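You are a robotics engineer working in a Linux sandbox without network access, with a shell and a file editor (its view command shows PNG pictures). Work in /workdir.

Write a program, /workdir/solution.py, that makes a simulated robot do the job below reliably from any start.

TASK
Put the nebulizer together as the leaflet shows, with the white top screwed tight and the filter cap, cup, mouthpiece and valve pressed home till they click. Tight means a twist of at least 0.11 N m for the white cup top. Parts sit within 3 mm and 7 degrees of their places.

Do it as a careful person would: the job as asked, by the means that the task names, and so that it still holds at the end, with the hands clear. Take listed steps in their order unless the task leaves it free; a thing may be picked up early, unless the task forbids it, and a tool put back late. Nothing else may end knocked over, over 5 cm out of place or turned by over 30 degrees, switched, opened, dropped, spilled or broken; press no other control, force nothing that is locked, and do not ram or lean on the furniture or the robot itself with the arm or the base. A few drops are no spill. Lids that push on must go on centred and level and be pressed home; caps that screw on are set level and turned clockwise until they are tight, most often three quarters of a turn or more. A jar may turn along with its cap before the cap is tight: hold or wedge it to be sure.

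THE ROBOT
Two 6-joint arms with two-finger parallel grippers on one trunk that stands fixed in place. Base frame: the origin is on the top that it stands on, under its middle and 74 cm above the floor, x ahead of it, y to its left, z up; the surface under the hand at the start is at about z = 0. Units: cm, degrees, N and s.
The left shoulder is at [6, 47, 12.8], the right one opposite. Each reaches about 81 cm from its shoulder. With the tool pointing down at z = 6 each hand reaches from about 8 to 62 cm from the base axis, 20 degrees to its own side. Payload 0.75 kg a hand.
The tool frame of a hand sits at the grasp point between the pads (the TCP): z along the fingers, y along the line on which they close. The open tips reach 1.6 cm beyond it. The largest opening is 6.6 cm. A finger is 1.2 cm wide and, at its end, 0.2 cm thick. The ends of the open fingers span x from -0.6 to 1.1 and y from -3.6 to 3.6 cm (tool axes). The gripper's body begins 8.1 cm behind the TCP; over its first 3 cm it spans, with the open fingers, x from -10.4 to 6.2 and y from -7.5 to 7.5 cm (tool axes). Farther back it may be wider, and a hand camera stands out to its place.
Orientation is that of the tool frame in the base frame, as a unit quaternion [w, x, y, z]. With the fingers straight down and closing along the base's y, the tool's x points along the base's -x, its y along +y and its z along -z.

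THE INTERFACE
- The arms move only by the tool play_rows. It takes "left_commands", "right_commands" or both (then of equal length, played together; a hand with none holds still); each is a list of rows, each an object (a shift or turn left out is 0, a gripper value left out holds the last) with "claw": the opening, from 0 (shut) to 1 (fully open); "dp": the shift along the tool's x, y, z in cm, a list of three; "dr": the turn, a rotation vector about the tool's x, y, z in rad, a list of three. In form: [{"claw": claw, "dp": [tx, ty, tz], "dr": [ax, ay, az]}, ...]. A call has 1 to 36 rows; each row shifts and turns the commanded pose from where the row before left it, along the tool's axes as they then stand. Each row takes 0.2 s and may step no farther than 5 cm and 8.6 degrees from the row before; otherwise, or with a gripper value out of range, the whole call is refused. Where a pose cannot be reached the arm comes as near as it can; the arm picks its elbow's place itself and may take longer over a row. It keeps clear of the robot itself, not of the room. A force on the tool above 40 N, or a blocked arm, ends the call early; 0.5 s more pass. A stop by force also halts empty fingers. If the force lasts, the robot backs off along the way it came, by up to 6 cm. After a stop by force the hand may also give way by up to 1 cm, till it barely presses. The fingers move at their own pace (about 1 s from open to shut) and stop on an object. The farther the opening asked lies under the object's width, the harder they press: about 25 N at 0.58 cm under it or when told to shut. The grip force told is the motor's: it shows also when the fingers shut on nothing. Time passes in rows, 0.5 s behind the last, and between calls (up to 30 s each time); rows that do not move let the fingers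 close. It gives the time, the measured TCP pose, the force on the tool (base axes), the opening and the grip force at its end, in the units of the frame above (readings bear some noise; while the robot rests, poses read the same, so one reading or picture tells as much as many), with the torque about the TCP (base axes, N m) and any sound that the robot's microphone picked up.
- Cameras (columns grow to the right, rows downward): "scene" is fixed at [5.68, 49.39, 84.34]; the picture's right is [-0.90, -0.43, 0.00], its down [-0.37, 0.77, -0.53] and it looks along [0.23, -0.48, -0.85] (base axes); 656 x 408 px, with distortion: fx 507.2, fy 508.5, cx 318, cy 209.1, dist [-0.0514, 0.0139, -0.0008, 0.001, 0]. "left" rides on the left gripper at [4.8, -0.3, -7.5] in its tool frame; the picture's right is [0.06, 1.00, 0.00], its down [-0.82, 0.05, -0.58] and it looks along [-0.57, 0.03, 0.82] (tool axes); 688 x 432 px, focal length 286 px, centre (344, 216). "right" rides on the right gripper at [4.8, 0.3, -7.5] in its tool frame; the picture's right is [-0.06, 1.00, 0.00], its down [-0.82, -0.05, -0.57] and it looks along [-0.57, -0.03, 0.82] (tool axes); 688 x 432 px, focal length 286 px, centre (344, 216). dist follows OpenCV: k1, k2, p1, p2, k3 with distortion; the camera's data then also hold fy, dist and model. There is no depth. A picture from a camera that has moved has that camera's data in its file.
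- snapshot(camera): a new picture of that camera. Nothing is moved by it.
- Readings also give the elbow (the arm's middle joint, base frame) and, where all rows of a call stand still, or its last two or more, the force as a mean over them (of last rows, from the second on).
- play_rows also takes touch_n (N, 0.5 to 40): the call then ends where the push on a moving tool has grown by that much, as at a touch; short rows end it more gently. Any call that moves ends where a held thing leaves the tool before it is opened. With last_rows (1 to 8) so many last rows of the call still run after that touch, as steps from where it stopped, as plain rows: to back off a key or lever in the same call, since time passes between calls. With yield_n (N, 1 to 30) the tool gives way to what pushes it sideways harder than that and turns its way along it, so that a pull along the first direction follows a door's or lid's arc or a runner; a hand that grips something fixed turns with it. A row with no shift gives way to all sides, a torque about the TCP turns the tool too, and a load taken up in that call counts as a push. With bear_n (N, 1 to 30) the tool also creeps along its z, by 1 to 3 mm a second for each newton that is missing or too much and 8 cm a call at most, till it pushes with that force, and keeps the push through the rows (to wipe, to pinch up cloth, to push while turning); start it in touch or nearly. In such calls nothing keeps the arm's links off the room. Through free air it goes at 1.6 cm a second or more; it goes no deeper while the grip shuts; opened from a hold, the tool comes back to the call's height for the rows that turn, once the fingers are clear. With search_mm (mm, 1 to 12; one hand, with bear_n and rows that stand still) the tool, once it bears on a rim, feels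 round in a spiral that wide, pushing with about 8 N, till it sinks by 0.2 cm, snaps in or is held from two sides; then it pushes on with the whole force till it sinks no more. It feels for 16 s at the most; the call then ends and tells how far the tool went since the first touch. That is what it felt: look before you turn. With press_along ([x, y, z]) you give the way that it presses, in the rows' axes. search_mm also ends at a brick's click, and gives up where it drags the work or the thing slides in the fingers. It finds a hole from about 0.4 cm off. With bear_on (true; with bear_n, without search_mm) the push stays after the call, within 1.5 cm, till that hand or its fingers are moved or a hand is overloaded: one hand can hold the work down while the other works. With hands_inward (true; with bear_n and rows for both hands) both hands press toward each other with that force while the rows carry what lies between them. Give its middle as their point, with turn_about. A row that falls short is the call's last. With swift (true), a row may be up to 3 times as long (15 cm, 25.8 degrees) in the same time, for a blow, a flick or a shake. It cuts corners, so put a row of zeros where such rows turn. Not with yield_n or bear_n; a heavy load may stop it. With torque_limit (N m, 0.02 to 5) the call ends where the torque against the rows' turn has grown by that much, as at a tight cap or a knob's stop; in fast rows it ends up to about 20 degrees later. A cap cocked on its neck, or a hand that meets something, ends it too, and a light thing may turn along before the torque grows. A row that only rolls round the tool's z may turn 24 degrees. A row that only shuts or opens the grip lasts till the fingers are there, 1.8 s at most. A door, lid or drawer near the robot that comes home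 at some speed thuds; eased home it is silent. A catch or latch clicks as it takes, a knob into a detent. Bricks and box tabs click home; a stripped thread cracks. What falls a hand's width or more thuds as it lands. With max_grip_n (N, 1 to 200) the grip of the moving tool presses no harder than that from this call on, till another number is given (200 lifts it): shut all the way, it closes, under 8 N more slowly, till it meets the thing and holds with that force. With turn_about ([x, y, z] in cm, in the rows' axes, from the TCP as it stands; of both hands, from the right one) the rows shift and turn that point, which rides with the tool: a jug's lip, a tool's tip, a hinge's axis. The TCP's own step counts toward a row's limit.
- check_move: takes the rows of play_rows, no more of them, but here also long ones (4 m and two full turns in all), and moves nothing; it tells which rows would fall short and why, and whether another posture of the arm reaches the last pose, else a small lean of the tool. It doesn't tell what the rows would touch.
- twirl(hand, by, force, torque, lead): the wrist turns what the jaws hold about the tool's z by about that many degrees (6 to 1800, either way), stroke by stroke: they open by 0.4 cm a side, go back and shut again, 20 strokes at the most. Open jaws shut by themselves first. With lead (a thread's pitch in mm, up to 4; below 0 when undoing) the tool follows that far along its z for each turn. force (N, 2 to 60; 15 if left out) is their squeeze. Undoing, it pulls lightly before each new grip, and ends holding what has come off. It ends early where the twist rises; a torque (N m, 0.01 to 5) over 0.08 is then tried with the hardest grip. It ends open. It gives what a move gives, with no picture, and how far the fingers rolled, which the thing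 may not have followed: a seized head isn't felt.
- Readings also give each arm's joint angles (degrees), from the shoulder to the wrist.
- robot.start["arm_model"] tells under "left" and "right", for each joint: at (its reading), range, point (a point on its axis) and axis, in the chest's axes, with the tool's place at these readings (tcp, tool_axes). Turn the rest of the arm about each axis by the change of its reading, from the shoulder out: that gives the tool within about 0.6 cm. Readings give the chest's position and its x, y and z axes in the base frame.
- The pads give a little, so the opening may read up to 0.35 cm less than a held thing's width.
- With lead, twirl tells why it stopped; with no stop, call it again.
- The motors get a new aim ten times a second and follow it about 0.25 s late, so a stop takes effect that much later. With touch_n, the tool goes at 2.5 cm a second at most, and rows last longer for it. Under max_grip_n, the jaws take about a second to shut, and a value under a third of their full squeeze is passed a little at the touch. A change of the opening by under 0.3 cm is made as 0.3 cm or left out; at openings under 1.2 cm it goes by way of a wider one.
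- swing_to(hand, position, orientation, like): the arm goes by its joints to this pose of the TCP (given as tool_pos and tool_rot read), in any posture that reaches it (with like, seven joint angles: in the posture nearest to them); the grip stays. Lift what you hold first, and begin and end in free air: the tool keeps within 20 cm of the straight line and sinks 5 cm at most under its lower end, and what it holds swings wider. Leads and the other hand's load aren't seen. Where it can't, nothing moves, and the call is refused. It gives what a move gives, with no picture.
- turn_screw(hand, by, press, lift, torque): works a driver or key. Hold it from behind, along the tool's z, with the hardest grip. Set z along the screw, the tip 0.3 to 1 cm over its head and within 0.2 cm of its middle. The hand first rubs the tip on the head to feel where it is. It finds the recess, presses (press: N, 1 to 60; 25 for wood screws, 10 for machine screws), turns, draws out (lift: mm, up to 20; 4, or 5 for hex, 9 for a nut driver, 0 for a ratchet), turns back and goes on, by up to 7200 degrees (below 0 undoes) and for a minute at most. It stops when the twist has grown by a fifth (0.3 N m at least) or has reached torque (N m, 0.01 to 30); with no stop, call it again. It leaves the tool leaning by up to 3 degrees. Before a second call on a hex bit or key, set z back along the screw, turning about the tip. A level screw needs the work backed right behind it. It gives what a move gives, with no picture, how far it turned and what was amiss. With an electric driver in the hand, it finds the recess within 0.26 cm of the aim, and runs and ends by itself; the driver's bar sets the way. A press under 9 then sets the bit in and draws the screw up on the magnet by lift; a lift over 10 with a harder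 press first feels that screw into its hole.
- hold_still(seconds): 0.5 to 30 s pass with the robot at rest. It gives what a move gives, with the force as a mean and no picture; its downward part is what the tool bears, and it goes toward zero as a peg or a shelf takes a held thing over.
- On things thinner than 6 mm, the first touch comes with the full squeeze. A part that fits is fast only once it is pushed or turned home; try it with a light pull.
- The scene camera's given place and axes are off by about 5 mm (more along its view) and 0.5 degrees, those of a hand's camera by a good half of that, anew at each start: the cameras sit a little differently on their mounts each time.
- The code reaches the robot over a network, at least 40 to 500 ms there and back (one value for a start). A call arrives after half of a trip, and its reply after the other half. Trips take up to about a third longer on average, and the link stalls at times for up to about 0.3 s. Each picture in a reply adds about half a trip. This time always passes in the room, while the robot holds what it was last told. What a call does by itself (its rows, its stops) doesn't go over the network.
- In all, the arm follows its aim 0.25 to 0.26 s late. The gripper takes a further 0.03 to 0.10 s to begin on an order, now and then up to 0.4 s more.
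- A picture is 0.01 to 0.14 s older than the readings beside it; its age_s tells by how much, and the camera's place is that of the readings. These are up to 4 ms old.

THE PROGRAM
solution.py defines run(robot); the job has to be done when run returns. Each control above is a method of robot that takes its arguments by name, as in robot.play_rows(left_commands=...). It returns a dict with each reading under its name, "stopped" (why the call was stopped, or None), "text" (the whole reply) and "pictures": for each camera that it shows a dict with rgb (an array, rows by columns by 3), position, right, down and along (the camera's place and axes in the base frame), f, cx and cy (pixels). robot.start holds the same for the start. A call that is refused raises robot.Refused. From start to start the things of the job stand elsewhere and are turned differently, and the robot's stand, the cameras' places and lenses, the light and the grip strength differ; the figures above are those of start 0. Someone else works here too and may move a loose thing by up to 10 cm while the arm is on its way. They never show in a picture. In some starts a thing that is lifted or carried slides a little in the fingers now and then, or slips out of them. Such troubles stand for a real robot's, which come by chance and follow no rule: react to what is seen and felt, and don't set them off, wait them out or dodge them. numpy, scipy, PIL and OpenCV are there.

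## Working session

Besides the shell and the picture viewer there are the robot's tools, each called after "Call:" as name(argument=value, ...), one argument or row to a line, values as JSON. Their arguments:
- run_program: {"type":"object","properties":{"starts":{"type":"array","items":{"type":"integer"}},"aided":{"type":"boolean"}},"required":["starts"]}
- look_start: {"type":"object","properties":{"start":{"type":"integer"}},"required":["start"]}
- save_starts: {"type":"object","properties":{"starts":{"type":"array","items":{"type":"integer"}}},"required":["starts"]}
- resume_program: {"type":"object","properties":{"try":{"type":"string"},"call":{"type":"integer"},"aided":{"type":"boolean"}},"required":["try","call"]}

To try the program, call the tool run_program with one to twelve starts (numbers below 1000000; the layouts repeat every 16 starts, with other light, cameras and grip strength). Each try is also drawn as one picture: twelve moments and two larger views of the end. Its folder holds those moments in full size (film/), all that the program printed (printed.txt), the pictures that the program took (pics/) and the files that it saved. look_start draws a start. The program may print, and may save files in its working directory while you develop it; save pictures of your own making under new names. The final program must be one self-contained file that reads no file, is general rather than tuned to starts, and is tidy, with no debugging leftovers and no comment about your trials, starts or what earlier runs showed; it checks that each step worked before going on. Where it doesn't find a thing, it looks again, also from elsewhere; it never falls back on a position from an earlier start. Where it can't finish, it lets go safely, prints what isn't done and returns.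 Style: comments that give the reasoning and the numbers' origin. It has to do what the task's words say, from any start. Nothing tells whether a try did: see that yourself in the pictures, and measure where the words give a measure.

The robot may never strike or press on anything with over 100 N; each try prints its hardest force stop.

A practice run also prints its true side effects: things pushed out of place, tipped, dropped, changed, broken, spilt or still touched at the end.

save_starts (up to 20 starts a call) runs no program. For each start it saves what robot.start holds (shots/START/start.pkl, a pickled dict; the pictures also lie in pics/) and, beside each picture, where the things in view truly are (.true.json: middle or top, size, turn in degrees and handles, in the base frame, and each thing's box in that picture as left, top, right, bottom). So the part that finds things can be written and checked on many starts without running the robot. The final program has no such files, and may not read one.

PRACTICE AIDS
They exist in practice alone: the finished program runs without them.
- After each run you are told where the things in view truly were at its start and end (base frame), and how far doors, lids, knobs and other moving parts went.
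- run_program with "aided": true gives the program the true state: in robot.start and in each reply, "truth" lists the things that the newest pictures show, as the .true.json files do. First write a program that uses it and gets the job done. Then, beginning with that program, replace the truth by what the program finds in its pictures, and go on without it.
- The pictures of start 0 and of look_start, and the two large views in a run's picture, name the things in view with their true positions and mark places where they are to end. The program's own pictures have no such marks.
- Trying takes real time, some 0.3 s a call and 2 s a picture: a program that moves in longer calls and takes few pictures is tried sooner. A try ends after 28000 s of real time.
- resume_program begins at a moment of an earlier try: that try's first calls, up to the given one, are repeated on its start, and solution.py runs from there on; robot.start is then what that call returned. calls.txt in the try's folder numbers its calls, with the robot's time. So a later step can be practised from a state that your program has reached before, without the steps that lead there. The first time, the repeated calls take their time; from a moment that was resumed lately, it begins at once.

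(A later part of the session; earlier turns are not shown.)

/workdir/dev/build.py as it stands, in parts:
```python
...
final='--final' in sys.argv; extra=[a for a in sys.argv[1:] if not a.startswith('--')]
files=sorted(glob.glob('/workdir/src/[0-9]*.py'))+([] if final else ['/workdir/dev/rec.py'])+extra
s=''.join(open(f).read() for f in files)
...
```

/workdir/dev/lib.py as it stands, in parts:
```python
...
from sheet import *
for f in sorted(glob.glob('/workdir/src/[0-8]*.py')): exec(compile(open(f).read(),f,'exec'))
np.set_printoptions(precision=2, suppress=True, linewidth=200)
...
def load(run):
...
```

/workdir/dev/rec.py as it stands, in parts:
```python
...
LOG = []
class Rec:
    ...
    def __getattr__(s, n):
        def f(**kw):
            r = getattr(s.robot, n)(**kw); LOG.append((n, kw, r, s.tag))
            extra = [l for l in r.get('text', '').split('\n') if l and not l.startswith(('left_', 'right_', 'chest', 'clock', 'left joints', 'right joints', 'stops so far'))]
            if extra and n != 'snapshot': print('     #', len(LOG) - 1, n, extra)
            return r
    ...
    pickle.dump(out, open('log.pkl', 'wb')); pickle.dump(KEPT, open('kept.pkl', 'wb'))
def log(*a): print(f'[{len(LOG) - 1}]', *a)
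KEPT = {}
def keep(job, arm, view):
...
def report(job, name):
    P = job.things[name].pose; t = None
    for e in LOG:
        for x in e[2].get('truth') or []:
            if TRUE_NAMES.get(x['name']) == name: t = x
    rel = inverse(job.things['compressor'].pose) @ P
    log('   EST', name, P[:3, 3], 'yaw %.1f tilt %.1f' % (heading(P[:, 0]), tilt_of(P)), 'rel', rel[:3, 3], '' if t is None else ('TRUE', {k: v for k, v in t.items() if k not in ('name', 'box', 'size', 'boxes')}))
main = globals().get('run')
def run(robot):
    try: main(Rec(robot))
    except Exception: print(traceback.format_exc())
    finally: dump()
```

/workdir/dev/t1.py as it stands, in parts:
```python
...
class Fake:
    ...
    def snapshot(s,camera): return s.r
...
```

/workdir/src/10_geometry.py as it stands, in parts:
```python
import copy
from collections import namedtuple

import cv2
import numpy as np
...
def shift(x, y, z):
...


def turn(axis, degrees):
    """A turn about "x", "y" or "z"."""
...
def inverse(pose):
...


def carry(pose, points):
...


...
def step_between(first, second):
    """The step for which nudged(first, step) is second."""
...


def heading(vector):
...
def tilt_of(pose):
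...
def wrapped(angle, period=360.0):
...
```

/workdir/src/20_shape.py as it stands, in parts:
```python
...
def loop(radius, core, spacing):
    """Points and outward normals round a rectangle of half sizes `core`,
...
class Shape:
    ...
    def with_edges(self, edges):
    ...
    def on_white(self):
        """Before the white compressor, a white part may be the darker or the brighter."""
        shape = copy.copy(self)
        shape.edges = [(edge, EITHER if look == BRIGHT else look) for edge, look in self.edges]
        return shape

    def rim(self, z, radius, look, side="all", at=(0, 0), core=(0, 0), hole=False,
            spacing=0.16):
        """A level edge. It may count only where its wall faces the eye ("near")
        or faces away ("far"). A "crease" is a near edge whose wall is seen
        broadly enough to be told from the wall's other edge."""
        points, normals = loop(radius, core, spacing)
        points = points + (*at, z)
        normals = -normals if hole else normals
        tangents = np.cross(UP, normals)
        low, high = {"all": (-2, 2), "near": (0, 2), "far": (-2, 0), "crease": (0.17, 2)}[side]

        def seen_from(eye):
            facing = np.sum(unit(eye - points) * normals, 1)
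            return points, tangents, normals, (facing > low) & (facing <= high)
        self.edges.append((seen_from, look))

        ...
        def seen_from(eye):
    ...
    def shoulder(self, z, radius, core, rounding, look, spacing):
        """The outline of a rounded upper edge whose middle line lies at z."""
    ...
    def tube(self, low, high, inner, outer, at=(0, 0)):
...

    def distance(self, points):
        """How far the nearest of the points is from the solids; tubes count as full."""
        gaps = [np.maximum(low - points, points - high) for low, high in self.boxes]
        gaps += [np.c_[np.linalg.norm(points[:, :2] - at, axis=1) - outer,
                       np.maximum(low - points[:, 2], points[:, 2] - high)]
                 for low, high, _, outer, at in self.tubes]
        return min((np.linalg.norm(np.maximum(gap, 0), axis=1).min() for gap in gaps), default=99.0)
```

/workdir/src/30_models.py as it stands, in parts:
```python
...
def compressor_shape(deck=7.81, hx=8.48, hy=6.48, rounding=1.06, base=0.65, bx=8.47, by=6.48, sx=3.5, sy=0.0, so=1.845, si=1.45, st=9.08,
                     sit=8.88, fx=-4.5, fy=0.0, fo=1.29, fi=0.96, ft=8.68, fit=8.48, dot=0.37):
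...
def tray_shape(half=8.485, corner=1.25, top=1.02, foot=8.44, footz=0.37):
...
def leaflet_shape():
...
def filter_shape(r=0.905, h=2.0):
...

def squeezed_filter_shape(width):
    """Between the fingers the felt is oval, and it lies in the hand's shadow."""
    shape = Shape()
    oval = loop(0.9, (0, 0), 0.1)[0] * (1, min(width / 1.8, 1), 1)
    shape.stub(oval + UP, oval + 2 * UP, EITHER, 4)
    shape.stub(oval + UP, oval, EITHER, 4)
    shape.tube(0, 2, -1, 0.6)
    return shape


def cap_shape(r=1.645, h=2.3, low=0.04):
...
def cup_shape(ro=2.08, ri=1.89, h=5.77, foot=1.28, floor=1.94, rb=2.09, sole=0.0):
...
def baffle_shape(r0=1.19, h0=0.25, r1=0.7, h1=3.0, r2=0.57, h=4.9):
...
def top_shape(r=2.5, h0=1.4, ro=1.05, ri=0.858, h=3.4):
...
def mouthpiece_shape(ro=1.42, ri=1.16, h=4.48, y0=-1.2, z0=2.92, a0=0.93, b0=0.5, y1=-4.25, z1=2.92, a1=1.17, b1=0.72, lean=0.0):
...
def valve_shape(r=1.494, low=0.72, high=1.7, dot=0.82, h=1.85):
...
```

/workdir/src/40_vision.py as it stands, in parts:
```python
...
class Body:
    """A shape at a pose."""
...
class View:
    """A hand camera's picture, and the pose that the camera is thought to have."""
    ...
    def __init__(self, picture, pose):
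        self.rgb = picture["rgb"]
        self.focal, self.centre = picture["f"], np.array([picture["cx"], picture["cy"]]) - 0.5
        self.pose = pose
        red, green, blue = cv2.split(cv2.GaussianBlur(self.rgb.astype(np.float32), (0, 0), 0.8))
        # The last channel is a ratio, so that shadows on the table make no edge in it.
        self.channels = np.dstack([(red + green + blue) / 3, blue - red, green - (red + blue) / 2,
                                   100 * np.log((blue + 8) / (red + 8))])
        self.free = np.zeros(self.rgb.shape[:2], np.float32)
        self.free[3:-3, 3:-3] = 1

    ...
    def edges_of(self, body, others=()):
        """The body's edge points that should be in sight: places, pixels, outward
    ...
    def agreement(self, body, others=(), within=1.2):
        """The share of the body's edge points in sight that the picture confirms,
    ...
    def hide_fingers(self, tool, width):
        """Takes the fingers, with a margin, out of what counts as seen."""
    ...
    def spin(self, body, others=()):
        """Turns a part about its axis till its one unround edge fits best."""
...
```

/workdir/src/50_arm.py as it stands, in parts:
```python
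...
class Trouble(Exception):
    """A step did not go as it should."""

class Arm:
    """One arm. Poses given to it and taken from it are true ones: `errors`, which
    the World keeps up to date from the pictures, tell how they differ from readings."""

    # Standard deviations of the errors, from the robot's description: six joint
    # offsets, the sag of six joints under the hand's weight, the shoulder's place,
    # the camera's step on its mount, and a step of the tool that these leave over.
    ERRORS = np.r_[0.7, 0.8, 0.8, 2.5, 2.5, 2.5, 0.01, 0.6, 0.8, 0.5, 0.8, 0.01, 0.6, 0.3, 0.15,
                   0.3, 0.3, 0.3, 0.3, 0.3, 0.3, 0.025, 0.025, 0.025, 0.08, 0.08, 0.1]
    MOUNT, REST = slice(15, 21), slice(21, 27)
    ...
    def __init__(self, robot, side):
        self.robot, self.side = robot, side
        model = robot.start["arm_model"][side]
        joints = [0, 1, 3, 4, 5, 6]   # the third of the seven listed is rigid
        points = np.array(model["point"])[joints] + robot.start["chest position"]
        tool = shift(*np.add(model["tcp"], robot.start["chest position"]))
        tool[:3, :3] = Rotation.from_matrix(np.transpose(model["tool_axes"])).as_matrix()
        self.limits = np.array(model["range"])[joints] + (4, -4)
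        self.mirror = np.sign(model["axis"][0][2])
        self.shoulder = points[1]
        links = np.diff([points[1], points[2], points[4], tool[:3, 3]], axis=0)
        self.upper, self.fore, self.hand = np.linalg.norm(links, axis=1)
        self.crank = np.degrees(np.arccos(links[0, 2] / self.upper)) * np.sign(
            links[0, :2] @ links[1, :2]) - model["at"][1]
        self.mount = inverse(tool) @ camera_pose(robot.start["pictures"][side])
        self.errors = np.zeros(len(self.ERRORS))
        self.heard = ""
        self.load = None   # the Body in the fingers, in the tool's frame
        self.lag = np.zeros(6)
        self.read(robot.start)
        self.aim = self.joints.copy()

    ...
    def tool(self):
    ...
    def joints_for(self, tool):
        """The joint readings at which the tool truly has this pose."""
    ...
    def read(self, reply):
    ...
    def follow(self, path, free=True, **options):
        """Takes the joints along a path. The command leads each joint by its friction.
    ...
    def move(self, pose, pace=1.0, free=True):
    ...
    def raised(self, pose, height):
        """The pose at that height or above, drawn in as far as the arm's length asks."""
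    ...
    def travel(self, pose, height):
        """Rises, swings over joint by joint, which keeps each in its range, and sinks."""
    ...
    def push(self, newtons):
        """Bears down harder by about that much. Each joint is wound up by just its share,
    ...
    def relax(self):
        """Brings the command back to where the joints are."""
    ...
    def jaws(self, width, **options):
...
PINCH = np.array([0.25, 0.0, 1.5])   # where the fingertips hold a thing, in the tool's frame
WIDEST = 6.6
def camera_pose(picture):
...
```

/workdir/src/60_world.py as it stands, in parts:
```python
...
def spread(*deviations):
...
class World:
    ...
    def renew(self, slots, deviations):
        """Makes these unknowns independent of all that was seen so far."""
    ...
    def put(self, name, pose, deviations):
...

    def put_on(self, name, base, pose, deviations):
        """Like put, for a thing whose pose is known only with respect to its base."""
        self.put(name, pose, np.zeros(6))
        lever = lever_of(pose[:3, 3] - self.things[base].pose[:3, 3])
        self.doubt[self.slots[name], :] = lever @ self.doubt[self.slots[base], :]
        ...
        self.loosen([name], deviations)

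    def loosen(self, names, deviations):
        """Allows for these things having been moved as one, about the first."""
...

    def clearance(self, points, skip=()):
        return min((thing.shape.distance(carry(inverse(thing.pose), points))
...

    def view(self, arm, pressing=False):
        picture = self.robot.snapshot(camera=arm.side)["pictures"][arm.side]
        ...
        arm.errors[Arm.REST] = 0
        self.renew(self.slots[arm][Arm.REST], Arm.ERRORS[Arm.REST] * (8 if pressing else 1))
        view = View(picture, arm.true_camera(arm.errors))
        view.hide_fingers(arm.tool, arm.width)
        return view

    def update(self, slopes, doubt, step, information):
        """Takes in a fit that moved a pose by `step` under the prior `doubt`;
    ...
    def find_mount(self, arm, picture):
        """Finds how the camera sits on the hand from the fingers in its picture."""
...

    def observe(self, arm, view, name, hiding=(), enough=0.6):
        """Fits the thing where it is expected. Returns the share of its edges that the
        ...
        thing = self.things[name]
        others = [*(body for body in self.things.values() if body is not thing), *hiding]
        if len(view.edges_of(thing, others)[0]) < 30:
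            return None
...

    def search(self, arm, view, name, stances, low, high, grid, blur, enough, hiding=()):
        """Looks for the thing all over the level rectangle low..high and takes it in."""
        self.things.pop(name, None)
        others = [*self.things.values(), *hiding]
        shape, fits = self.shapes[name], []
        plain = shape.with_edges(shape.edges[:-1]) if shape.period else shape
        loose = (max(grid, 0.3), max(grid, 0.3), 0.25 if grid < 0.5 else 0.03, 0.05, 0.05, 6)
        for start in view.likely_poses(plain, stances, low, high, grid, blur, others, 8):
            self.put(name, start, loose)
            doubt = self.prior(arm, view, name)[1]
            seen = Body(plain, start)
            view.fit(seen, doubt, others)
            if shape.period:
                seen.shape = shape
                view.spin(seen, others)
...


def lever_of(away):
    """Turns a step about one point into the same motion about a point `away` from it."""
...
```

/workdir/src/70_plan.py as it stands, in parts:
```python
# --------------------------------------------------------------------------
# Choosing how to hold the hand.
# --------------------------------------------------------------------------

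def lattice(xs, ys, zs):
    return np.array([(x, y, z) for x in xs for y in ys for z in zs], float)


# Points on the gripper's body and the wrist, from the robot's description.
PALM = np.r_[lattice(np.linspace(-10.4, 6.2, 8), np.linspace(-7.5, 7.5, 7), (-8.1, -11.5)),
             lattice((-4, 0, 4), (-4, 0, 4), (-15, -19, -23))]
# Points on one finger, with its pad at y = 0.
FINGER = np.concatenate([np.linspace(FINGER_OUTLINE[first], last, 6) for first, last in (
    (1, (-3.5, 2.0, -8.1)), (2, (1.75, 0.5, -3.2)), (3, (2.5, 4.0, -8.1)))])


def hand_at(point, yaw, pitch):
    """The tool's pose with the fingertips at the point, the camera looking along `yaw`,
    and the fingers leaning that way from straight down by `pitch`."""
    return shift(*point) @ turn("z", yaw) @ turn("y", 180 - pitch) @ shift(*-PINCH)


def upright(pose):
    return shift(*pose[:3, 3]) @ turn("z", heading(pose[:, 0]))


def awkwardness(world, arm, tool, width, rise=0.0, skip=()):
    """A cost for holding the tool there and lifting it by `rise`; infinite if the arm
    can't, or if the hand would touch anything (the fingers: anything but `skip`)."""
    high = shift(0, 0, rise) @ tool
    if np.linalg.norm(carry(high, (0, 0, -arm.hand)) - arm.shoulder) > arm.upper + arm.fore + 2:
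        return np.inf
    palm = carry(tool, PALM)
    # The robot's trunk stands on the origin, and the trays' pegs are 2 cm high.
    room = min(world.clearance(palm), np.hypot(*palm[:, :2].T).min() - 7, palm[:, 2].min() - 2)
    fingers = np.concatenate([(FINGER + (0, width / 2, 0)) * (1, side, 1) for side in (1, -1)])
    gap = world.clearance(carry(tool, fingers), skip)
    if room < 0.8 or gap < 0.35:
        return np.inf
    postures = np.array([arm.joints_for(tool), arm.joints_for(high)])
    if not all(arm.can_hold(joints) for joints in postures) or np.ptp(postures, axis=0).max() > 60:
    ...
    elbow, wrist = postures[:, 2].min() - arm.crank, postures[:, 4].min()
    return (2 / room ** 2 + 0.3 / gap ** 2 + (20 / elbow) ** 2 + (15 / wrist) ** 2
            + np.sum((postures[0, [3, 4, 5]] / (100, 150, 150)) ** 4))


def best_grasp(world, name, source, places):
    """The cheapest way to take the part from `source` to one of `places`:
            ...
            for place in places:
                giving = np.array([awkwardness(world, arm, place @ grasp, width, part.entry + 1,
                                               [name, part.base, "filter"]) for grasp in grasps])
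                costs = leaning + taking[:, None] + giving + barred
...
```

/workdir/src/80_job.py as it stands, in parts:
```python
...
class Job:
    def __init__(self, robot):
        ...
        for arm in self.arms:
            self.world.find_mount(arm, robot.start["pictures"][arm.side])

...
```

```bash
cd /workdir && python3 - <<'E'
def sub(p,a,b):
    s=open(p).read(); assert s.count(a)==1,(p,a,s.count(a)); open(p,'w').write(s.replace(a,b))
def cut(p,a,b,new):
    s=open(p).read(); i=s.index(a); j=s.index(b,i) if b else len(s); open(p,'w').write(s[:i]+new+s[j:])
sub('src/20_shape.py','''    def rim(self, z, radius''','''    def joined(self, other, offset):
        """One shape of this and another, which stands at `offset`."""
        offset = np.array(offset, float)

        def moved(seen_from, eye):
            points, *rest = seen_from(eye - offset)
            return points + offset, *rest
        shape = self.with_edges(
            self.edges + [(partial(moved, seen_from), look) for seen_from, look in other.edges])
        shape.tubes = self.tubes + [(low + offset[2], high + offset[2], inner, outer, at + offset[:2])
                                    for low, high, inner, outer, at in other.tubes]
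        shape.boxes = self.boxes + [(low + offset, high + offset) for low, high in other.boxes]
        return shape

    def rim(self, z, radius''')
cut('src/20_shape.py','    def distance(self','        return min((np.linalg','''    def distance(self, points):
        """How far the nearest of the points is from the solids."""
        gaps = [np.maximum(low - points, points - high) for low, high in self.boxes]
        for low, high, inner, outer, at in self.tubes:
            polar = np.c_[np.linalg.norm(points[:, :2] - at, axis=1), points[:, 2]]
            gaps.append(np.maximum((inner, low) - polar, polar - (outer, high)))
''')
sub('src/10_geometry.py','from collections import namedtuple\n','from collections import namedtuple\nfrom functools import partial\n')
sub('src/40_vision.py','''        self.pose = pose
        red,''','''        self.pose = pose
        self.held = []     # what the hand holds in front of the camera
        self.shares = {}   # for each thing in sight, the share of its edges that is confirmed
        red,''')
sub('src/30_models.py','''def squeezed_filter_shape(width):''','''def squeezed_filter_shape(width, across):''')
sub('src/30_models.py','''    oval = loop(0.9, (0, 0), 0.1)[0] * (1, min(width / 1.8, 1), 1)
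''','''    oval = loop(0.9, (0, 0), 0.1)[0]
    oval -= max(1 - width / 1.8, 0) * np.outer(oval @ across, across)
''')
open('src/35_parts.py','w').write('''# seat: the part's final place on the compressor.   proud: how far above it the part
# rests before it is pressed or screwed home.   entry: how far it sinks to come to rest.
# pinch, width, grip: the height and width at which it is held, and how hard (N).
# enough: the share of its edges that a picture must confirm.
Part = namedtuple("Part", "shape seat proud entry height pinch width grip enough")

PARTS = {   # in the leaflet's order
    "filter": Part(filter_shape(), (-4.5, 0, 7.8), 0, 0.9, 2.0, 1.4, 1.8, 6, 0.7),
    "cap": Part(cap_shape(), (-4.5, 0, 7.8), 0.1, 1.9, 2.45, 1.2, 3.3, 25, 0.7),
    "cup": Part(cup_shape(), (3.5, 0, 7.8), 0.1, 1.2, 5.8, 4.0, 4.2, 25, 0.55),
    "baffle": Part(baffle_shape(), (3.5, 0, 9.8), 0, 3.8, 5.0, 4.3, 1.2, 15, 0.6),
    "top": Part(top_shape(), (3.5, 0, 12.5), 0.6, 1.8, 3.4, 0.65, 5.0, 20, 0.7),
    "mouthpiece": Part(mouthpiece_shape(), (3.5, 0, 13.9), 0.1, 1.9, 4.5, 2.8, 2.85, 25, 0.6),
    "valve": Part(valve_shape(), (3.5, 0, 17.7), 0.1, 0.6, 1.85, 1.2, 3.0, 25, 0.7),
}

# The parts that click: the opening at which the fingertips press on them, and how
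# deep the tapered tips then stand in an open rim.
CLICKING = {"cap": (1.3, 0), "cup": (2.8, 0.7), "mouthpiece": (1.4, 0.45), "valve": (1.3, 0)}

FURNITURE = {"compressor": compressor_shape(), "leaflet": leaflet_shape(),
             "left tray": tray_shape(), "right tray": tray_shape()}


''')
W='src/60_world.py'
cut(W,'    def put_on(','    def clearance','''    def loosen(self, name, deviations):
        """Allows for the thing having been moved."""
        self.doubt[self.slots[name], self.slots[name]] += np.square(deviations)

''')
sub(W,'''        view.hide_fingers(arm.tool, arm.width)
''','''        view.hide_fingers(arm.tool, arm.width)
        if arm.load:
            view.held.append(Body(arm.load.shape, arm.tool @ arm.load.pose))
''')
sub(W,'def view(self, arm, pressing=False):','def view(self, arm):')
sub(W,'Arm.ERRORS[Arm.REST] * (8 if pressing else 1))','Arm.ERRORS[Arm.REST])')
sub(W,'def observe(self, arm, view, name, hiding=(), enough=0.6):','def observe(self, arm, view, name, enough):')
sub(W,'if body is not thing), *hiding]','if body is not thing), *view.held]')
sub(W,'blur, enough, hiding=()):','blur, enough):')
sub(W,'[*self.things.values(), *hiding]','[*self.things.values(), *view.held]')
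cut(W,'''        """Looks for the thing all over''','        others = [*self','''        """Looks for the thing all over the level rectangle low..high and takes it in."""
        former = self.things.pop(name, None)
''')
cut(W,'''        self.things.pop(name, None)
        share, start''','def lever_of','''        self.things.pop(name, None)
        share, start = max(fits, key=lambda fit: fit[0], default=(0, None))
        log('   search', name, round(share, 2), None if start is None else start[:3, 3])  #DEV
        if share >= enough:
            self.put(name, start, loose)
            self.observe(arm, view, name, enough)
        elif former:
            self.put(name, former.pose, loose)
        return share >= enough


''')
P='src/70_plan.py'
sub(P,'gap < 0.35','gap < 0.2'); sub(P,'0.3 / gap ** 2','0.3 / (gap + 0.3) ** 2')
sub(P,'''part.entry + 1,
                                               [name, part.base, "filter"]) for grasp in grasps])''','''part.entry + 1, [name])
                                   for grasp in grasps])''')
sub(P,'room = min(world.clearance(palm),','room = min(world.clearance(palm, skip),')
sub(P,"or if the hand would touch anything (the fingers: anything but `skip`).","or if the hand would touch anything but `skip`.")
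open('src/80_job.py','w').write('''# --------------------------------------------------------------------------
# The job.
# --------------------------------------------------------------------------

class Job:
    def __init__(self, robot):
        self.arms = [Arm(robot, "left"), Arm(robot, "right")]
        self.world = World(robot, self.arms,
                           {**FURNITURE, **{name: part.shape for name, part in PARTS.items()}})
        self.things = self.world.things
        self.parked = set()
        self.missed = set()   # things that a picture did not show where they should be
        self.sought = set()   # things that were looked for since the last part went home
        for arm in self.arms:
            self.world.find_mount(arm, robot.start["pictures"][arm.side])

    def seat(self, name, above=0.0):
        return self.things["compressor"].pose @ shift(*PARTS[name].seat) @ shift(0, 0, above)

    # ---- Getting about ----

    def safe_height(self, arm):
        """For the TCP: 1.6 cm of fingertips, the load, and 3 cm to spare."""
        tops = [thing.pose[2, 3] + tube[1]
                for thing in self.things.values() for tube in thing.shape.tubes]
        return max([10, *tops]) + 4.6 + (PARTS[arm.load.name].pinch if arm.load else 0)

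    def park(self, arm):
        if arm not in self.parked:
            arm.travel(hand_at((26, arm.shoulder[1], 22), 0, 0), self.safe_height(arm))
            self.parked.add(arm)

    def go(self, arm, pose):
        for other in self.arms:
            if other is not arm:
                self.park(other)
        self.parked.discard(arm)
        arm.travel(arm.raised(pose, 0), self.safe_height(arm))

    # ---- Looking ----

    def enough(self, name):
        return PARTS[name].enough if name in PARTS else 0.58

    def look(self, arm):
        """Takes a picture and checks all that should be in it."""
        view = self.world.view(arm)
        for name in [name for name in self.world.shapes if name in self.things and name != "leaflet"]:
            share = self.world.observe(arm, view, name, self.enough(name) - 0.05)
            if share is not None:
                view.shares[name] = share
                (self.missed.add if share < 0.35 else self.missed.discard)(name)
        log('   look', arm.side, ' '.join(f'{k[:5]}={v:.2f}' for k, v in view.shares.items())); keep(self, arm, view)  #DEV
        return view

    def sees(self, view, name):
        return view.shares.get(name, 0) >= self.enough(name) - 0.05

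    def look_at(self, point, distance, slant=0, aside=0):
        arm, pose = best_viewpoint(self.world, point, distance, slant, aside)
        self.go(arm, pose)
        if arm.width < WIDEST - 0.5 and not arm.load:
            arm.jaws(WIDEST)
        return arm, self.look(arm)

    def search(self, arm, view, name, middle, half):
        low, high = np.subtract(middle[:2], half), np.add(middle[:2], half)
        if name in PARTS:
            stances, grid, blur = [shift(0, 0, 0.3)], 0.15, 1.5
        else:
            yaws = {"compressor": range(0, 360, 10),
                    "leaflet": range(-120, -59, 6)}.get(name, range(0, 90, 10))
            stances, grid, blur = [turn("z", yaw) for yaw in yaws], 0.8, 4
        return self.world.search(arm, view, name, stances, low, high, grid, blur, self.enough(name))

    def find(self, name, around):
        """Looks for a thing round a point, from one place after another, till
        two pictures from different sides agree on where it is."""
        log('-- find', name)  #DEV
        self.sought.add(name)
        distance, half = (22, 10) if name in PARTS else (30, 16)
        for x, y, aside in ((0, 0, 0), (0, 0, -45), (-8, 0, 20), (8, 0, 0), (0, 9, 0), (0, -9, 0)):
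            point = np.add(around, (x, y, 0))
            arm, view = self.look_at(point, distance, aside=aside)
            if self.sees(view, name):
                return
            if self.search(arm, view, name, point, half):
                point[:2] = self.things[name].pose[:2, 3]
                if self.sees(self.look_at(point, distance - 2, aside=aside + 25)[1], name):
                    return
        raise Trouble(f"the {name} was not found")

    def survey(self):
        """Finds the trays, one before each arm, what is on them, and the compressor between."""
        for side, names in (("right", list(PARTS)[3:]), ("left", list(PARTS)[:3])):
            tray = side + " tray"
            self.find(tray, (30.0, 24 if side == "left" else -24, 0))
            middle = self.things[tray].pose[:3, 3]
            for aside in (0, -40, 40):
                if not set(names) <= set(self.things):
                    arm, view = self.look_at(middle, 24, aside=aside)
                    for name in names:
                        if not self.sees(view, name):
                            self.search(arm, view, name, middle, 8)
            if "compressor" not in self.things:
                self.find("compressor", (31.0, 0, 5))
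        for name in PARTS:
            if name not in self.things:
                self.find(name, self.things["compressor"].pose[:3, 3])

    def study_cup(self):
        """The cup's square foot shows only from low down."""
        for aside in (-22, 22):
            arm, view = self.look_at(self.things["cup"].pose[:3, 3], 18, 42, aside)
            view.spin(self.things["cup"])
            self.world.renew(self.world.slots["cup"][5:], [3])
            if (self.world.observe(arm, view, "cup", 0.5) or 0) < 0.5:
                self.missed.add("cup")
                raise Trouble("the cup is not where it was")
            report(self, 'cup')  #DEV

    def track(self, arm, deviations=(0.06, 0.03, 0.06, 0.7, 1.5, 0.7)):
        """Looks round, and finds how the held part sits in the fingers."""
        view = self.look(arm)
        local = copy.copy(view)
        local.pose = inverse(arm.tool) @ view.pose
        lever = lever_of(arm.load.pose[:3, 3] - PINCH)

        def fitted(start, deviations):
            seen = Body(arm.load.shape, start)
            local.fit(seen, lever @ spread(*deviations) @ lever.T)
            return local.agreement(seen)[0], seen.pose
        share, pose = fitted(arm.load.pose, deviations)
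        if share < 0.68:   # it may have slid down between the pads, or swung about them
            starts = [shift(*PINCH - slide * arm.tool[2, :3]) @ turn("y", swing) @ shift(*-PINCH)
                      for slide in (-0.4, 0, 0.4, 0.8) for swing in (-14, -7, 0, 7, 14)]
            other = max((fitted(start @ arm.load.pose, (0.2, 0.04, 0.2, 1, 4, 2)) for start in starts),
                        key=lambda fit: fit[0])
            log('   wide track', round(share, 2), round(other[0], 2))  #DEV
            if other[0] > share + 0.08:
                share, pose = other
        log('   track', round(share, 2), step_between(arm.load.pose, pose), 'w', arm.width, arm.reply[arm.side + '_gripper_force'])  #DEV
        if share > 0.45:
            arm.load.pose = pose
        keep(self, arm, view)  #DEV
        return view

    # ---- Handling ----

    def pick(self, arm, name, grasp):
        part = PARTS[name]

        def above(height):
            return shift(0, 0, height) @ upright(self.things[name].pose) @ grasp
        head = part.height - part.pinch
        self.go(arm, above(max(head + 2.5, 7 - part.pinch)))
        arm.jaws(min(part.width + 2, WIDEST))
        for height in (head + 1, 0.5, 0, None):
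            if not self.sees(self.look(arm), name):
                self.missed.add(name)
            if name in self.missed or (self.missed - self.sought) & set(PARTS):
                raise Trouble("something has been moved")
            if height is not None:
                arm.move(above(height), pace=0.8)
                log('   miss', step_between(above(height), arm.tool))  #DEV
        report(self, name)  #DEV
        arm.jaws(0, max_grip_n=part.grip)
        log('   shut', arm.width, arm.reply[arm.side + '_gripper_force'])  #DEV
        if not 0.55 * part.width < arm.width < part.width + 0.4:
            raise Trouble(f"the fingers did not get hold of the {name}")
        pose = inverse(arm.tool) @ self.things.pop(name).pose
        pose[1, 3] -= carry(pose, (0, 0, part.pinch))[1]   # the fingers centre it
        shape = squeezed_filter_shape(arm.width, pose[1, :3]) if name == "filter" else part.shape
        arm.load = Load(name, shape.on_white(), pose, arm.tool)
        arm.move(shift(0, 0, 3) @ arm.tool, pace=0.6, free=False)
        self.track(arm, (0.1, 0.04, 0.1, 1.2, 3, 2))

    def place(self, arm, yaw):
        """Sets the held part on its seat, turned by `yaw`, and lets go."""
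        name = arm.load.name
        part = PARTS[name]

        def above(height):
            return self.seat(name, part.proud + height) @ turn("z", yaw) @ inverse(arm.load.pose)
        # From either side the part does not hide its seat.
        self.go(arm, above(part.entry + 2.5) @ shift(0, 4.5, 0))
        views = [self.track(arm)]
        arm.move(arm.raised(above(part.entry + 2.5) @ shift(0, -4.5, 0), 0))
        views.append(self.track(arm))
        if not any(self.sees(view, "compressor") for view in views):
            self.missed.add("compressor")
            raise Trouble("the compressor is not where it was")
        for height in (1.8, 1.1, 0.65, 0.35):
            arm.move(above(part.entry + height), pace=0.8)
            self.track(arm)
            log('   miss', step_between(above(part.entry + height), arm.tool))  #DEV
        arm.heard = ""
        for height in np.linspace(part.entry - 0.3, 0, int(part.entry / 0.8) + 2):
            arm.move(above(height), pace=0.25, free=False)
            log('   in', round(height, 2), step_between(above(height), arm.tool), arm.reply[arm.side + '_force'])  #DEV
        for _ in range(6):
            force = arm.push(3)
            log('   push', step_between(above(0), arm.tool), arm.reply.get(arm.side + '_mean force'))  #DEV
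            if "snap" in arm.heard or force > 8:
                break
        arm.relax()
        self.world.loosen("compressor", JOSTLED)
        self.track(arm)
        log('   rest', step_between(above(0), arm.tool))  #DEV
        if step_between(above(0), arm.tool)[2] > 0.45 and name not in ('mouthpiece', 'valve'):
            raise Trouble(f"the {name} does not go in")
        self.release(arm)

    def release(self, arm):
        name = arm.load.name
        part = PARTS[name]
        self.world.put(name, arm.tool @ arm.load.pose, (0.2, 0.2, 0.3, 2, 2, 4))
        self.things[name].shape = part.shape.on_white()
        arm.load = None
        arm.jaws(min(part.width + 1.6, WIDEST))
        self.look(arm)
        clear = shift(0, 0, part.height - part.pinch + 1.5) @ arm.tool
        arm.move(arm.raised(clear, 0), pace=0.8, free=False)
        self.look(arm)
        report(self, name)  #DEV

    def press(self, name):
        """Presses a part home from above with the fingertips, till it clicks."""
        part, (width, depth) = PARTS[name], CLICKING[name]
        arm, yaw, pitch = best_reach(self.world, self.seat(name, part.height)[:3, 3], width, [0], name)
        log('press', name, arm.side, pitch)  #DEV

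        def above(height):
            rim = self.seat(name, part.proud + part.height + height)[:3, 3]
            rim[2] = self.things[name].pose[2, 3] + part.height + height  #DEV
            return hand_at(rim, yaw, pitch) @ shift(-0.05, 0, depth - 0.1)
        self.go(arm, above(depth + 2.5))
        self.look(arm)
        arm.jaws(width, max_grip_n=200)
        for height in (1.3, 0.5):
            arm.move(above(depth + height), pace=0.6)
            self.look(arm)
            log('   miss', step_between(above(depth + height), arm.tool))  #DEV
        arm.heard = ""
        arm.move(above(0), pace=0.3)
        for _ in range(14):
            force = arm.push(4)
            log('   push', step_between(above(0), arm.tool), arm.reply.get(arm.side + '_mean force'), arm.width)  #DEV
            if "snap" in arm.heard or force > 35:
                break
        arm.relax()
        arm.move(arm.raised(above(depth + 1.5), 0), pace=0.6, free=False)
        self.world.loosen(name, (0.2, 0.2, 0.2, 2, 2, 2))
        self.world.loosen("compressor", JOSTLED)
        arm.jaws(WIDEST)
        self.look(arm)
        report(self, name)  #DEV
        if "snap" not in arm.heard:
            raise Trouble(f"the {name} did not click")

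    def screw(self):
        """Turns the top clockwise, stroke by stroke, till it is tight."""
        arm, yaw, pitch = best_reach(self.world, self.seat("top", 0.8)[:3, 3], WIDEST, [-54, 0, 54], "top")
        log('screw', arm.side, pitch)  #DEV

        def at(angle, height):
            return hand_at(self.seat("top", 0.8 + height)[:3, 3], yaw + angle, pitch)
        self.go(arm, at(54, 5.5))
        arm.jaws(WIDEST)
        for height in (3, 0.6):
            self.look(arm)
            arm.move(at(54, height), pace=0.8)
        twists, tight = [], False
        for _ in range(14):
            self.look(arm)
            arm.move(at(54, 0), pace=0.6)
            level = step_between(at(54, 0), arm.tool)[2] - 0.08
            log('   miss', step_between(at(54, 0), arm.tool))  #DEV
            arm.jaws(0, max_grip_n=9)
            angle, gain = 54, 0
            while angle > -54 and not tight:
                angle -= 12 if gain < 0.06 else 2.5
                arm.move(at(angle, level + 0.3 * (angle - 54) / 360), free=False)
                twists.append(-arm.tool[:3, 2] @ arm.reply[arm.side + "_torque"])
                gain = twists[-1] - np.median(twists[:18])
                tight = np.mean(twists[-2:]) - np.median(twists[:18]) > 0.18
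                log('   turn', angle, '%.3f %.3f' % (twists[-1], gain), step_between(at(angle, 0), arm.tool), arm.width, arm.reply[arm.side + '_gripper_force'])  #DEV
            arm.relax()
            arm.jaws(WIDEST)
            self.world.loosen("top", (0.15, 0.15, 0.15, 1, 1, 0))
            self.world.loosen("compressor", JOSTLED)
            self.look(arm)
            report(self, 'top')  #DEV
            if tight:
                break
            arm.follow([arm.joints_for(at(back, 0.6)) for back in np.arange(angle, 55, 6)])
        arm.move(arm.raised(shift(0, 0, 4.5) @ arm.tool, 0), pace=0.8, free=False)
        self.look(arm)
        if not tight:
            raise Trouble("the top did not get tight")

    def bring(self, name):
        """Takes the part to its seat. If no hand can turn it far enough on the way,
        it is first set there turned, and then taken again."""
        if name == "cup":
            self.study_cup()
        source, seat = upright(self.things[name].pose), self.seat(name, PARTS[name].proud)
        cost, arm, grasp, place = best_grasp(self.world, name, source, [seat])
        if arm is None:
            halfway = [seat @ turn("z", yaw) for yaw in range(45, 360, 45)]
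            halfway = [pose for pose in halfway if best_grasp(self.world, name, pose, [seat])[0] < 3]
            cost, arm, grasp, place = best_grasp(self.world, name, source, halfway)
        if arm is None:
            raise Trouble(f"no hand can bring the {name} to its place")
        log('   plan', round(cost, 2), arm.side, round(180 - tilt_of(grasp)))  #DEV
        self.yaw = heading((inverse(seat) @ place)[:, 0])
        self.pick(arm, name, grasp)

    def sits(self, name, proud):
        """Whether the part was seen within the task's 3 mm and 7 degrees of its seat."""
        off = inverse(self.seat(name, proud)) @ self.things[name].pose
        period = PARTS[name].shape.period
        log('   off', name, off[:3, 3], round(tilt_of(off), 1), round(heading(off[:, 0]), 1))  #DEV
        if name in ('mouthpiece', 'valve') and abs(off[2, 3]) < 1.5: off[2, 3] = 0  #DEV
        return (name not in self.missed and np.linalg.norm(off[:3, 3]) < 0.3 and tilt_of(off) < 7
                and (not period or abs(wrapped(heading(off[:, 0]), period)) < 7))

    def fit(self, name):
        """One attempt to bring a part home from wherever it is."""
        part = PARTS[name]
        for other in [other for other in self.things if other in self.missed]:
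            self.find(other, self.things[other].pose[:3, 3])
        holders = [arm for arm in self.arms if arm.load]
        if not holders and not self.sits(name, part.proud):
            self.bring(name)
        clicked = False
        for arm in self.arms:
            if arm.load:
                self.place(arm, self.yaw)
                clicked = "snap" in arm.heard
        if not self.sits(name, part.proud):
            raise Trouble(f"the {name} does not sit right")
        if name == "top":
            self.screw()
        if name in CLICKING and not clicked:
            self.press(name)
        if not self.sits(name, 0):
            raise Trouble(f"the {name} is not home")
        if name == 'mouthpiece': PARTS[name] = part = part._replace(seat=(3.5, 0, self.things[name].pose[2, 3])); PARTS['valve'] = PARTS['valve']._replace(seat=(3.5, 0, part.seat[2] + 3.8))  #DEV
        compressor = self.things["compressor"]
        compressor.shape = compressor.shape.joined(self.things.pop(name).shape, part.seat)
        self.world.shapes["compressor"] = compressor.shape
        self.sought.clear()

    def recover(self):
        for arm in self.arms:
            if arm.load and arm.width < 0.5 * PARTS[arm.load.name].width:
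                log('   LOST', arm.load.name); self.look(arm); arm.robot.snapshot(camera='scene')  #DEV
                raise SystemError


JOSTLED = (0.15, 0.15, 0, 0, 0, 1)


def run(robot):
    job = Job(robot)
    job.survey()
    for name in job.things: report(job, name)  #DEV
    for name in PARTS:
        for attempt in range(5):
            log('== fit', name, attempt)  #DEV
            try:
                job.fit(name)
                break
            except Trouble as trouble:
                print(name, 'TROUBLE', trouble); log('TROUBLE', trouble)  #DEV
                job.recover()
        else:
            break
    else:
        print('done')
    for arm in job.arms:
        job.park(arm)

''')
sub('src/50_arm.py','''class Arm:
''','''class Load(Body):
    """A part in the fingers, in the tool's frame, and the tool's pose when it took it."""

    def __init__(self, name, shape, pose, origin):
        super().__init__(shape, pose)
        self.name, self.origin = name, origin


class Arm:
''')
sub('src/50_arm.py',"self.load = None   # the Body in the fingers, in the tool's frame","self.load = None")
s=open(P).read().rstrip('\n')+'''


def cheapest(options, purpose):
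    cost, *choice = min(options, key=lambda option: option[0])
    if cost == np.inf:
        raise Trouble(f"no hand can get near enough {purpose}")
    return choice


def best_reach(world, point, width, swings, name):
    """The arm, yaw and pitch with which to work on a point from as steep as can be,
    leaving the hand room to swing about it by the given angles."""
    options = []
    for arm in world.arms:
        for yaw in heading(point - arm.shoulder) + np.arange(-90, 91, 15):
            for pitch in (0, 5, 10, 15, 20, 26):
                cost = max(awkwardness(world, arm, hand_at(point, yaw + swing, pitch), width, 2, [name])
                           for swing in swings)
                options.append((cost + (pitch / 10) ** 2, arm, yaw, pitch))
    return cheapest(options, f"to fasten the {name}")


def best_viewpoint(world, point, distance, slant, aside):
    """The arm and the tool's pose for a look at the point, at least `slant` off the
    vertical, and about `aside` off the line from the shoulder."""
    options = []
    for arm in world.arms:
        outward = heading(point - arm.shoulder)
        for yaw in np.arange(-90, 91, 10):
            for pitch in (-10, 0, 12, 25, 38):
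                # 17 degrees off the tool's axis lies the middle of what the fingers leave free.
                ray = turn("z", outward + yaw) @ turn("y", -max(slant, pitch + 17))
                pose = (hand_at(point + distance * ray[:3, 2], outward + yaw, pitch)
                        @ shift(*PINCH - arm.mount[:3, 3]))
                cost = awkwardness(world, arm, pose, WIDEST) + (pitch / 25) ** 2
                options.append((cost + ((yaw - aside) / 20) ** 2, arm, pose))
    return cheapest(options, "to look")


'''
open(P,'w').write(s)
R='dev/rec.py'
sub(R,"def log(*a): print(f'[{len(LOG) - 1}]', *a)","OUT = open('log.txt', 'w')\ndef log(*a): print(f'[{len(LOG) - 1}]', *a, file=OUT, flush=True)")
sub(R,"print('     #', len(LOG) - 1, n, extra)","log('     #', n, extra)")
sub(R,"except Exception: print(traceback.format_exc())","except Exception: log(traceback.format_exc()); print(traceback.format_exc()[-300:])")
sub(R,"('TRUE', {k: v for k, v in t.items() if k not in ('name', 'box', 'size', 'boxes')}))","f\"TRUE {t['centre']} yaw {t.get('yaw')} tilt {t.get('tilt')} z {t.get('foot_top_z')}\")")
sub('dev/lib.py',"for f in sorted(glob","def log(*a): print(*a)\ndef keep(*a): pass\ndef report(*a): pass\nfor f in sorted(glob")
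open('dev/ed.py','w').write('''def sub(p,a,b):
    p='/workdir/'+p; s=open(p).read(); assert s.count(a)==1,(p,a,s.count(a)); open(p,'w').write(s.replace(a,b))
def cut(p,a,b,new):
    p='/workdir/'+p; s=open(p).read(); i=s.index(a); j=s.index(b,i) if b else len(s); open(p,'w').write(s[:i]+new+s[j:])
G,S,M,T,V,A,W,P,J=('src/'+n+'.py' for n in '10_geometry 20_shape 30_models 35_parts 40_vision 50_arm 60_world 70_plan 80_job'.split())
''')
E
python3 dev/build.py; cat > dev/p2.py <<'E'
from lib import *
class Fake:
    def __init__(s,start): s.start=start
rb=Fake(pickle.load(open(f'shots/5/start.pkl','rb'))); A=[Arm(rb,s) for s in ('left','right')]; W=World(rb,A,{**FURNITURE,**{n:p.shape for n,p in PARTS.items()}})
for pt,d,sl in [((30,-24,0),30,0),((22,-24,0),30,0),((38,-24,0),30,0),((31,0,5),30,0),((23,0,5),30,0),((39,0,5),30,0),((40,-9,5),28,0),((30,24,0),24,0),((36,17,0),18,42),((25,35,0),18,42)]:
  for aside in (0,25,-45):
    a,p=best_viewpoint(W,np.array(pt,float),d,sl,aside); print(pt,d,aside,a.side,p[:3,3],'pitch',round(180-tilt_of(p)),a.joints_for(p).round())
c=FURNITURE['compressor']
for n,p in PARTS.items(): c=c.joined(p.shape.on_white(),p.seat)
import time; t=time.time(); v=View(rb.start['pictures']['right'],camera_pose(rb.start['pictures']['right'])); t=time.time(); print(len(v.edges_of(Body(c,shift(35,-5,0)))[0]),time.time()-t)
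E
python3 dev/p2.py
```

```text
1510 lines
(30, -24, 0) 30 0 right [ 27.3  -26.9   21.13] pitch 0 [ 43. -12. 107.   0.  86.  -0.]
(30, -24, 0) 30 25 right [ 28.45 -27.65  21.13] pitch 0 [ 41. -12. 106.   0.  86. -23.]
(30, -24, 0) 30 -45 right [ 26.06 -24.49  21.13] pitch 0 [ 48. -11. 105.  -0.  86.  45.]
(22, -24, 0) 30 0 right [ 19.92 -27.38  21.13] pitch 0 [ 55. -22. 116.   0.  87.  -1.]
(22, -24, 0) 30 25 right [ 21.21 -27.89  21.13] pitch 0 [ 52. -22. 115.   0.  87. -24.]
(22, -24, 0) 30 -45 right [ 18.24 -25.26  21.13] pitch 0 [ 61. -21. 114.  -0.  86.  45.]
(38, -24, 0) 30 0 right [ 34.91 -26.5   21.13] pitch 0 [35. -1. 94.  0. 87. -0.]
(38, -24, 0) 30 25 right [ 35.95 -27.4   21.13] pitch 0 [ 33.  -0.  93.   0.  87. -23.]
(38, -24, 0) 30 -45 right [ 34.03 -23.93  21.13] pitch 0 [39.  1. 92. -0. 87. 44.]
(31, 0, 5) 30 0 left [27.32  7.45 24.9 ] pitch 12 [62. 10. 74.  0. 84. -0.]
(31, 0, 5) 30 25 right [30.07 -8.22 24.85] pitch 12 [ 56.  12.  71.   5.  86. -26.]
(31, 0, 5) 30 -45 left [32.97  8.07 24.9 ] pitch 12 [ 51.  18.  62.   9.  92. -50.]
(23, 0, 5) 30 0 left [20.41  7.89 24.9 ] pitch 12 [70.  3. 83.  0. 82. -0.]
(23, 0, 5) 30 25 right [23.24 -8.27 24.85] pitch 12 [ 64.   5.  80.   5.  84. -27.]
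(23, 0, 5) 30 -45 left [26.09  7.71 24.9 ] pitch 12 [ 59.  11.  73.   9.  89. -51.]
(39, 0, 5) 30 0 left [34.43  6.94 24.9 ] pitch 12 [55. 19. 61.  0. 88. -0.]
(39, 0, 5) 30 25 left [32.33  4.96 24.9 ] pitch 12 [60. 21. 58. -5. 90. 25.]
(39, 0, 5) 30 -45 right [31.07 -2.35 24.85] pitch 12 [64. 28. 46. -9. 98. 47.]
(40, -9, 5) 28 0 right [ 35.3  -14.59  23.1 ] pitch 12 [48.  7. 82.  0. 79. -0.]
(40, -9, 5) 28 25 right [ 37.5  -15.86  23.1 ] pitch 12 [ 42.   9.  79.   5.  81. -26.]
(40, -9, 5) 28 -45 right [ 32.81 -10.26  23.1 ] pitch 12 [58. 13. 73. -9. 86. 50.]
(30, 24, 0) 24 0 left [28.56 25.72 15.45] pitch 0 [ 43.  -7. 113.  -0.  75.  -0.]
(30, 24, 0) 24 25 left [28.06 25.13 15.45] pitch 0 [ 45.  -7. 113.  -0.  75.  21.]
(30, 24, 0) 24 -45 left [30.   26.25 15.45] pitch 0 [ 41.  -6. 111.   0.  75. -43.]
(36, 17, 0) 18 0 left [31.04 22.31  5.88] pitch 0 [ 45.   7. 115.   0.  58.  -0.]
(36, 17, 0) 18 25 left [29.52 20.29  5.88] pitch 0 [ 49.   8. 114.  -0.  58.  24.]
(36, 17, 0) 18 -45 left [35.61 24.25  5.88] pitch 0 [ 38.  11. 110.   0.  59. -47.]
(25, 35, 0) 18 0 left [18.99 39.08  5.88] pitch 0 [ 31. -31. 153.  -0.  58.  -1.]
(25, 35, 0) 18 25 left [17.96 36.78  5.88] pitch 0 [ 40. -30. 152.  -0.  58.  28.]
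(25, 35, 0) 18 -45 left [23.02 41.99  5.88] pitch 0 [ 16. -25. 149.   0.  56. -56.]
672 0.010227680206298828
```

Call:
run_program(
  starts=[11,5,6,1],
  aided=true,
)

```text
start 11: the program ran to its end; ended at 805 s after 533 calls; force stops 5, the hardest at 40 N; side effects: none; picture: runs/009_start11/film.png
truly, at the start (base frame, cm): nebulizer compressor middle [27.5, 3.4, 4.6], turned -18.0 degrees; air filter middle [23.4, 32.2, 1.4], turned -101.0 degrees; green baffle middle [22.0, -18.3, 2.9], turned -82.0 degrees; blue filter cap middle [22.1, 25.3, 1.6], turned -101.0 degrees; nebulizer cup middle [29.6, 27.4, 3.3], turned -101.0 degrees; white cup top middle [29.5, -17.5, 2.1], turned -82.0 degrees; clear mouthpiece middle [29.6, -25.3, 2.7], turned -82.0 degrees; orange valve middle [22.4, -25.8, 1.3], turned -82.0 degrees; gray peg tray middle [26.5, -21.7, 1.0], turned -82.0 degrees; nebulizer leaflet middle [53.2, -3.7, 13.3], turned -89.0 degrees; small gray tray middle [26.2, 28.1, 0.6], turned -101.0 degrees
truly, at the end (base frame, cm): nebulizer compressor middle [28.0, 3.9, 4.6], turned -17.0 degrees; green baffle middle [31.3, 2.8, 12.3], turned -62.0 degrees; blue filter cap middle [23.7, 5.2, 9.0], turned -180.0 degrees; nebulizer cup middle [31.3, 2.8, 10.7], turned -109.0 degrees; white cup top middle [31.3, 2.8, 14.2], turned -176.0 degrees; clear mouthpiece middle [30.8, 1.6, 16.7], turned -21.0 degrees; orange valve middle [22.3, -25.9, 1.3], turned -82.0 degrees; blue pajama top middle [28.7, 56.9, 3.0], its own corners (two of the hem, then the upper outer ends) [[31.2, 57.9, 1.2], [28.9, 58.7, 0.1], [22.5, 65.5, 0.1], [31.7, 47.0, 1.6]], the middle of its top edge [23.7, 54.9, 0.2], 22% lying open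; small gray tray middle [26.2, 28.1, 0.6], turned -101.0 degrees; gray peg tray middle [26.5, -21.8, 1.0], turned -82.0 degrees
mouthpiece TROUBLE the mouthpiece did not click
mouthpiece TROUBLE the mouthpiece did not click
mouthpiece TROUBLE the mouthpiece did not click
mouthpiece TROUBLE the mouthpiece did not click
mouthpiece TROUBLE the mouthpiece did not click

start 5: the program ran to its end; ended at 716 s after 490 calls; force stops 0; side effects: none; picture: runs/009_start5/film.png
truly, at the start (base frame, cm): nebulizer compressor middle [22.7, -2.4, 4.6], turned 50.0 degrees; air filter middle [24.3, 23.9, 1.4], turned -82.0 degrees; green baffle middle [24.6, -22.0, 2.9], turned -88.0 degrees; blue filter cap middle [25.3, 17.0, 1.6], turned -82.0 degrees; nebulizer cup middle [31.7, 21.4, 3.3], turned -82.0 degrees; white cup top middle [32.1, -22.0, 2.1], turned -88.0 degrees; clear mouthpiece middle [31.5, -29.8, 2.7], turned -88.0 degrees; orange valve middle [24.2, -29.5, 1.3], turned -88.0 degrees; gray peg tray middle [28.8, -25.9, 1.0], turned -88.0 degrees; nebulizer leaflet middle [52.1, -11.9, 13.3], turned -95.0 degrees; small gray tray middle [28.3, 21.0, 0.6], turned -82.0 degrees
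truly, at the end (base frame, cm): nebulizer compressor middle [23.0, -1.7, 4.6], turned 51.0 degrees; blue filter cap middle [20.2, -5.2, 9.0], turned -161.0 degrees; white cup top middle [25.2, 1.0, 14.2], turned -104.0 degrees; clear mouthpiece middle [26.2, 0.1, 16.2], turned 47.0 degrees; orange valve middle [25.2, 1.1, 18.7], turned -16.0 degrees; blue pajama top middle [28.7, 51.9, 3.0], its own corners (two of the hem, then the upper outer ends) [[31.2, 52.9, 1.2], [28.9, 53.7, 0.1], [22.5, 60.5, 0.1], [31.7, 42.0, 1.6]], the middle of its top edge [23.6, 49.9, 0.2], 22% lying open; gray peg tray middle [28.7, -25.9, 1.0], turned -88.0 degrees; small gray tray middle [28.3, 21.0, 0.6], turned -82.0 degrees
top TROUBLE something has been moved
done

start 6: the program ran to its end; ended at 245 s after 119 calls; force stops 0; side effects: none; picture: runs/009_start6/film.png
truly, at the start (base frame, cm): nebulizer compressor middle [30.9, -5.4, 4.6], turned 162.0 degrees; air filter middle [26.8, 20.9, 1.4], turned -92.0 degrees; green baffle middle [24.2, -22.2, 2.9], turned -93.0 degrees; blue filter cap middle [26.5, 13.9, 1.6], turned -92.0 degrees; nebulizer cup middle [33.6, 17.1, 3.3], turned -92.0 degrees; white cup top middle [31.7, -22.9, 2.1], turned -93.0 degrees; clear mouthpiece middle [30.4, -30.5, 2.7], turned -93.0 degrees; orange valve middle [23.1, -29.7, 1.3], turned -93.0 degrees; gray peg tray middle [28.0, -26.4, 1.0], turned -93.0 degrees; small gray tray middle [30.2, 17.3, 0.6], turned -92.0 degrees; nebulizer leaflet middle [54.9, -10.8, 13.3], turned -89.0 degrees
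truly, at the end (base frame, cm): nebulizer compressor middle [30.9, -5.2, 4.6], turned 163.0 degrees; air filter middle [35.0, -6.7, 9.2], turned -21.0 degrees; green baffle middle [24.2, -22.2, 2.9], turned -93.0 degrees; blue filter cap middle [26.5, 13.9, 1.6], turned -92.0 degrees; nebulizer cup middle [33.6, 17.1, 3.3], turned -92.0 degrees; white cup top middle [31.7, -22.9, 2.1], turned -93.0 degrees; clear mouthpiece middle [30.4, -30.5, 2.7], turned -93.0 degrees; orange valve middle [23.1, -29.7, 1.3], turned -93.0 degrees; blue pajama top middle [28.7, 46.9, 3.0], its own corners (two of the hem, then the upper outer ends) [[31.2, 47.9, 1.2], [28.9, 48.7, 0.1], [22.5, 55.5, 0.1], [31.7, 37.0, 1.6]], the middle of its top edge [23.6, 44.9, 0.2], 22% lying open; gray peg tray middle [28.0, -26.4, 1.0], turned -93.0 degrees; small gray tray middle [30.1, 17.3, 0.6], turned -92.0 degrees
filter TROUBLE something has been moved
filter TROUBLE the filter does not sit right
filter TROUBLE the filter does not go in
filter TROUBLE the filter does not sit right
filter TROUBLE something has been moved

start 1: the program ran to its end; ended at 308 s after 211 calls; force stops 0; side effects: nb cup is still touched; picture: runs/009_start1/film.png
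truly, at the start (base frame, cm): nebulizer compressor middle [32.7, 7.8, 4.6], turned 77.0 degrees; air filter middle [28.2, 34.0, 1.4], turned -93.0 degrees; green baffle middle [33.4, -13.4, 2.9], turned -98.0 degrees; blue filter cap middle [27.9, 27.0, 1.6], turned -93.0 degrees; nebulizer cup middle [35.0, 30.1, 3.3], turned -93.0 degrees; white cup top middle [40.7, -14.8, 2.1], turned -98.0 degrees; clear mouthpiece middle [38.7, -22.3, 2.7], turned -98.0 degrees; orange valve middle [31.6, -20.7, 1.3], turned -98.0 degrees; gray peg tray middle [36.7, -18.0, 1.0], turned -98.0 degrees; small gray tray middle [31.5, 30.3, 0.6], turned -93.0 degrees; nebulizer leaflet middle [57.9, 17.6, 13.3], turned -94.0 degrees
truly, at the end (base frame, cm): nebulizer compressor middle [32.7, 7.8, 4.6], turned 77.0 degrees; green baffle middle [33.4, -13.4, 2.9], turned -98.0 degrees; blue filter cap middle [31.6, 3.4, 9.0], turned 167.0 degrees; nebulizer cup middle [24.8, 47.2, 20.4], turned -76.0 degrees; white cup top middle [40.7, -14.8, 2.1], turned -98.0 degrees; clear mouthpiece middle [38.7, -22.3, 2.7], turned -98.0 degrees; orange valve middle [31.6, -20.7, 1.3], turned -98.0 degrees; blue pajama top middle [33.7, 61.9, 3.0], its own corners (two of the hem, then the upper outer ends) [[36.2, 62.9, 1.2], [33.9, 63.7, 0.1], [27.5, 70.5, 0.1], [36.7, 52.0, 1.6]], the middle of its top edge [28.6, 59.9, 0.2], 22% lying open; small gray tray middle [31.5, 30.3, 0.6], turned -93.0 degrees; gray peg tray middle [36.7, -18.0, 1.0], turned -98.0 degrees
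cup TROUBLE the cup does not go in
cup TROUBLE the cup does not go in
cup TROUBLE the cup does not go in
cup TROUBLE the cup does not go in
cup TROUBLE the cup does not go in
```

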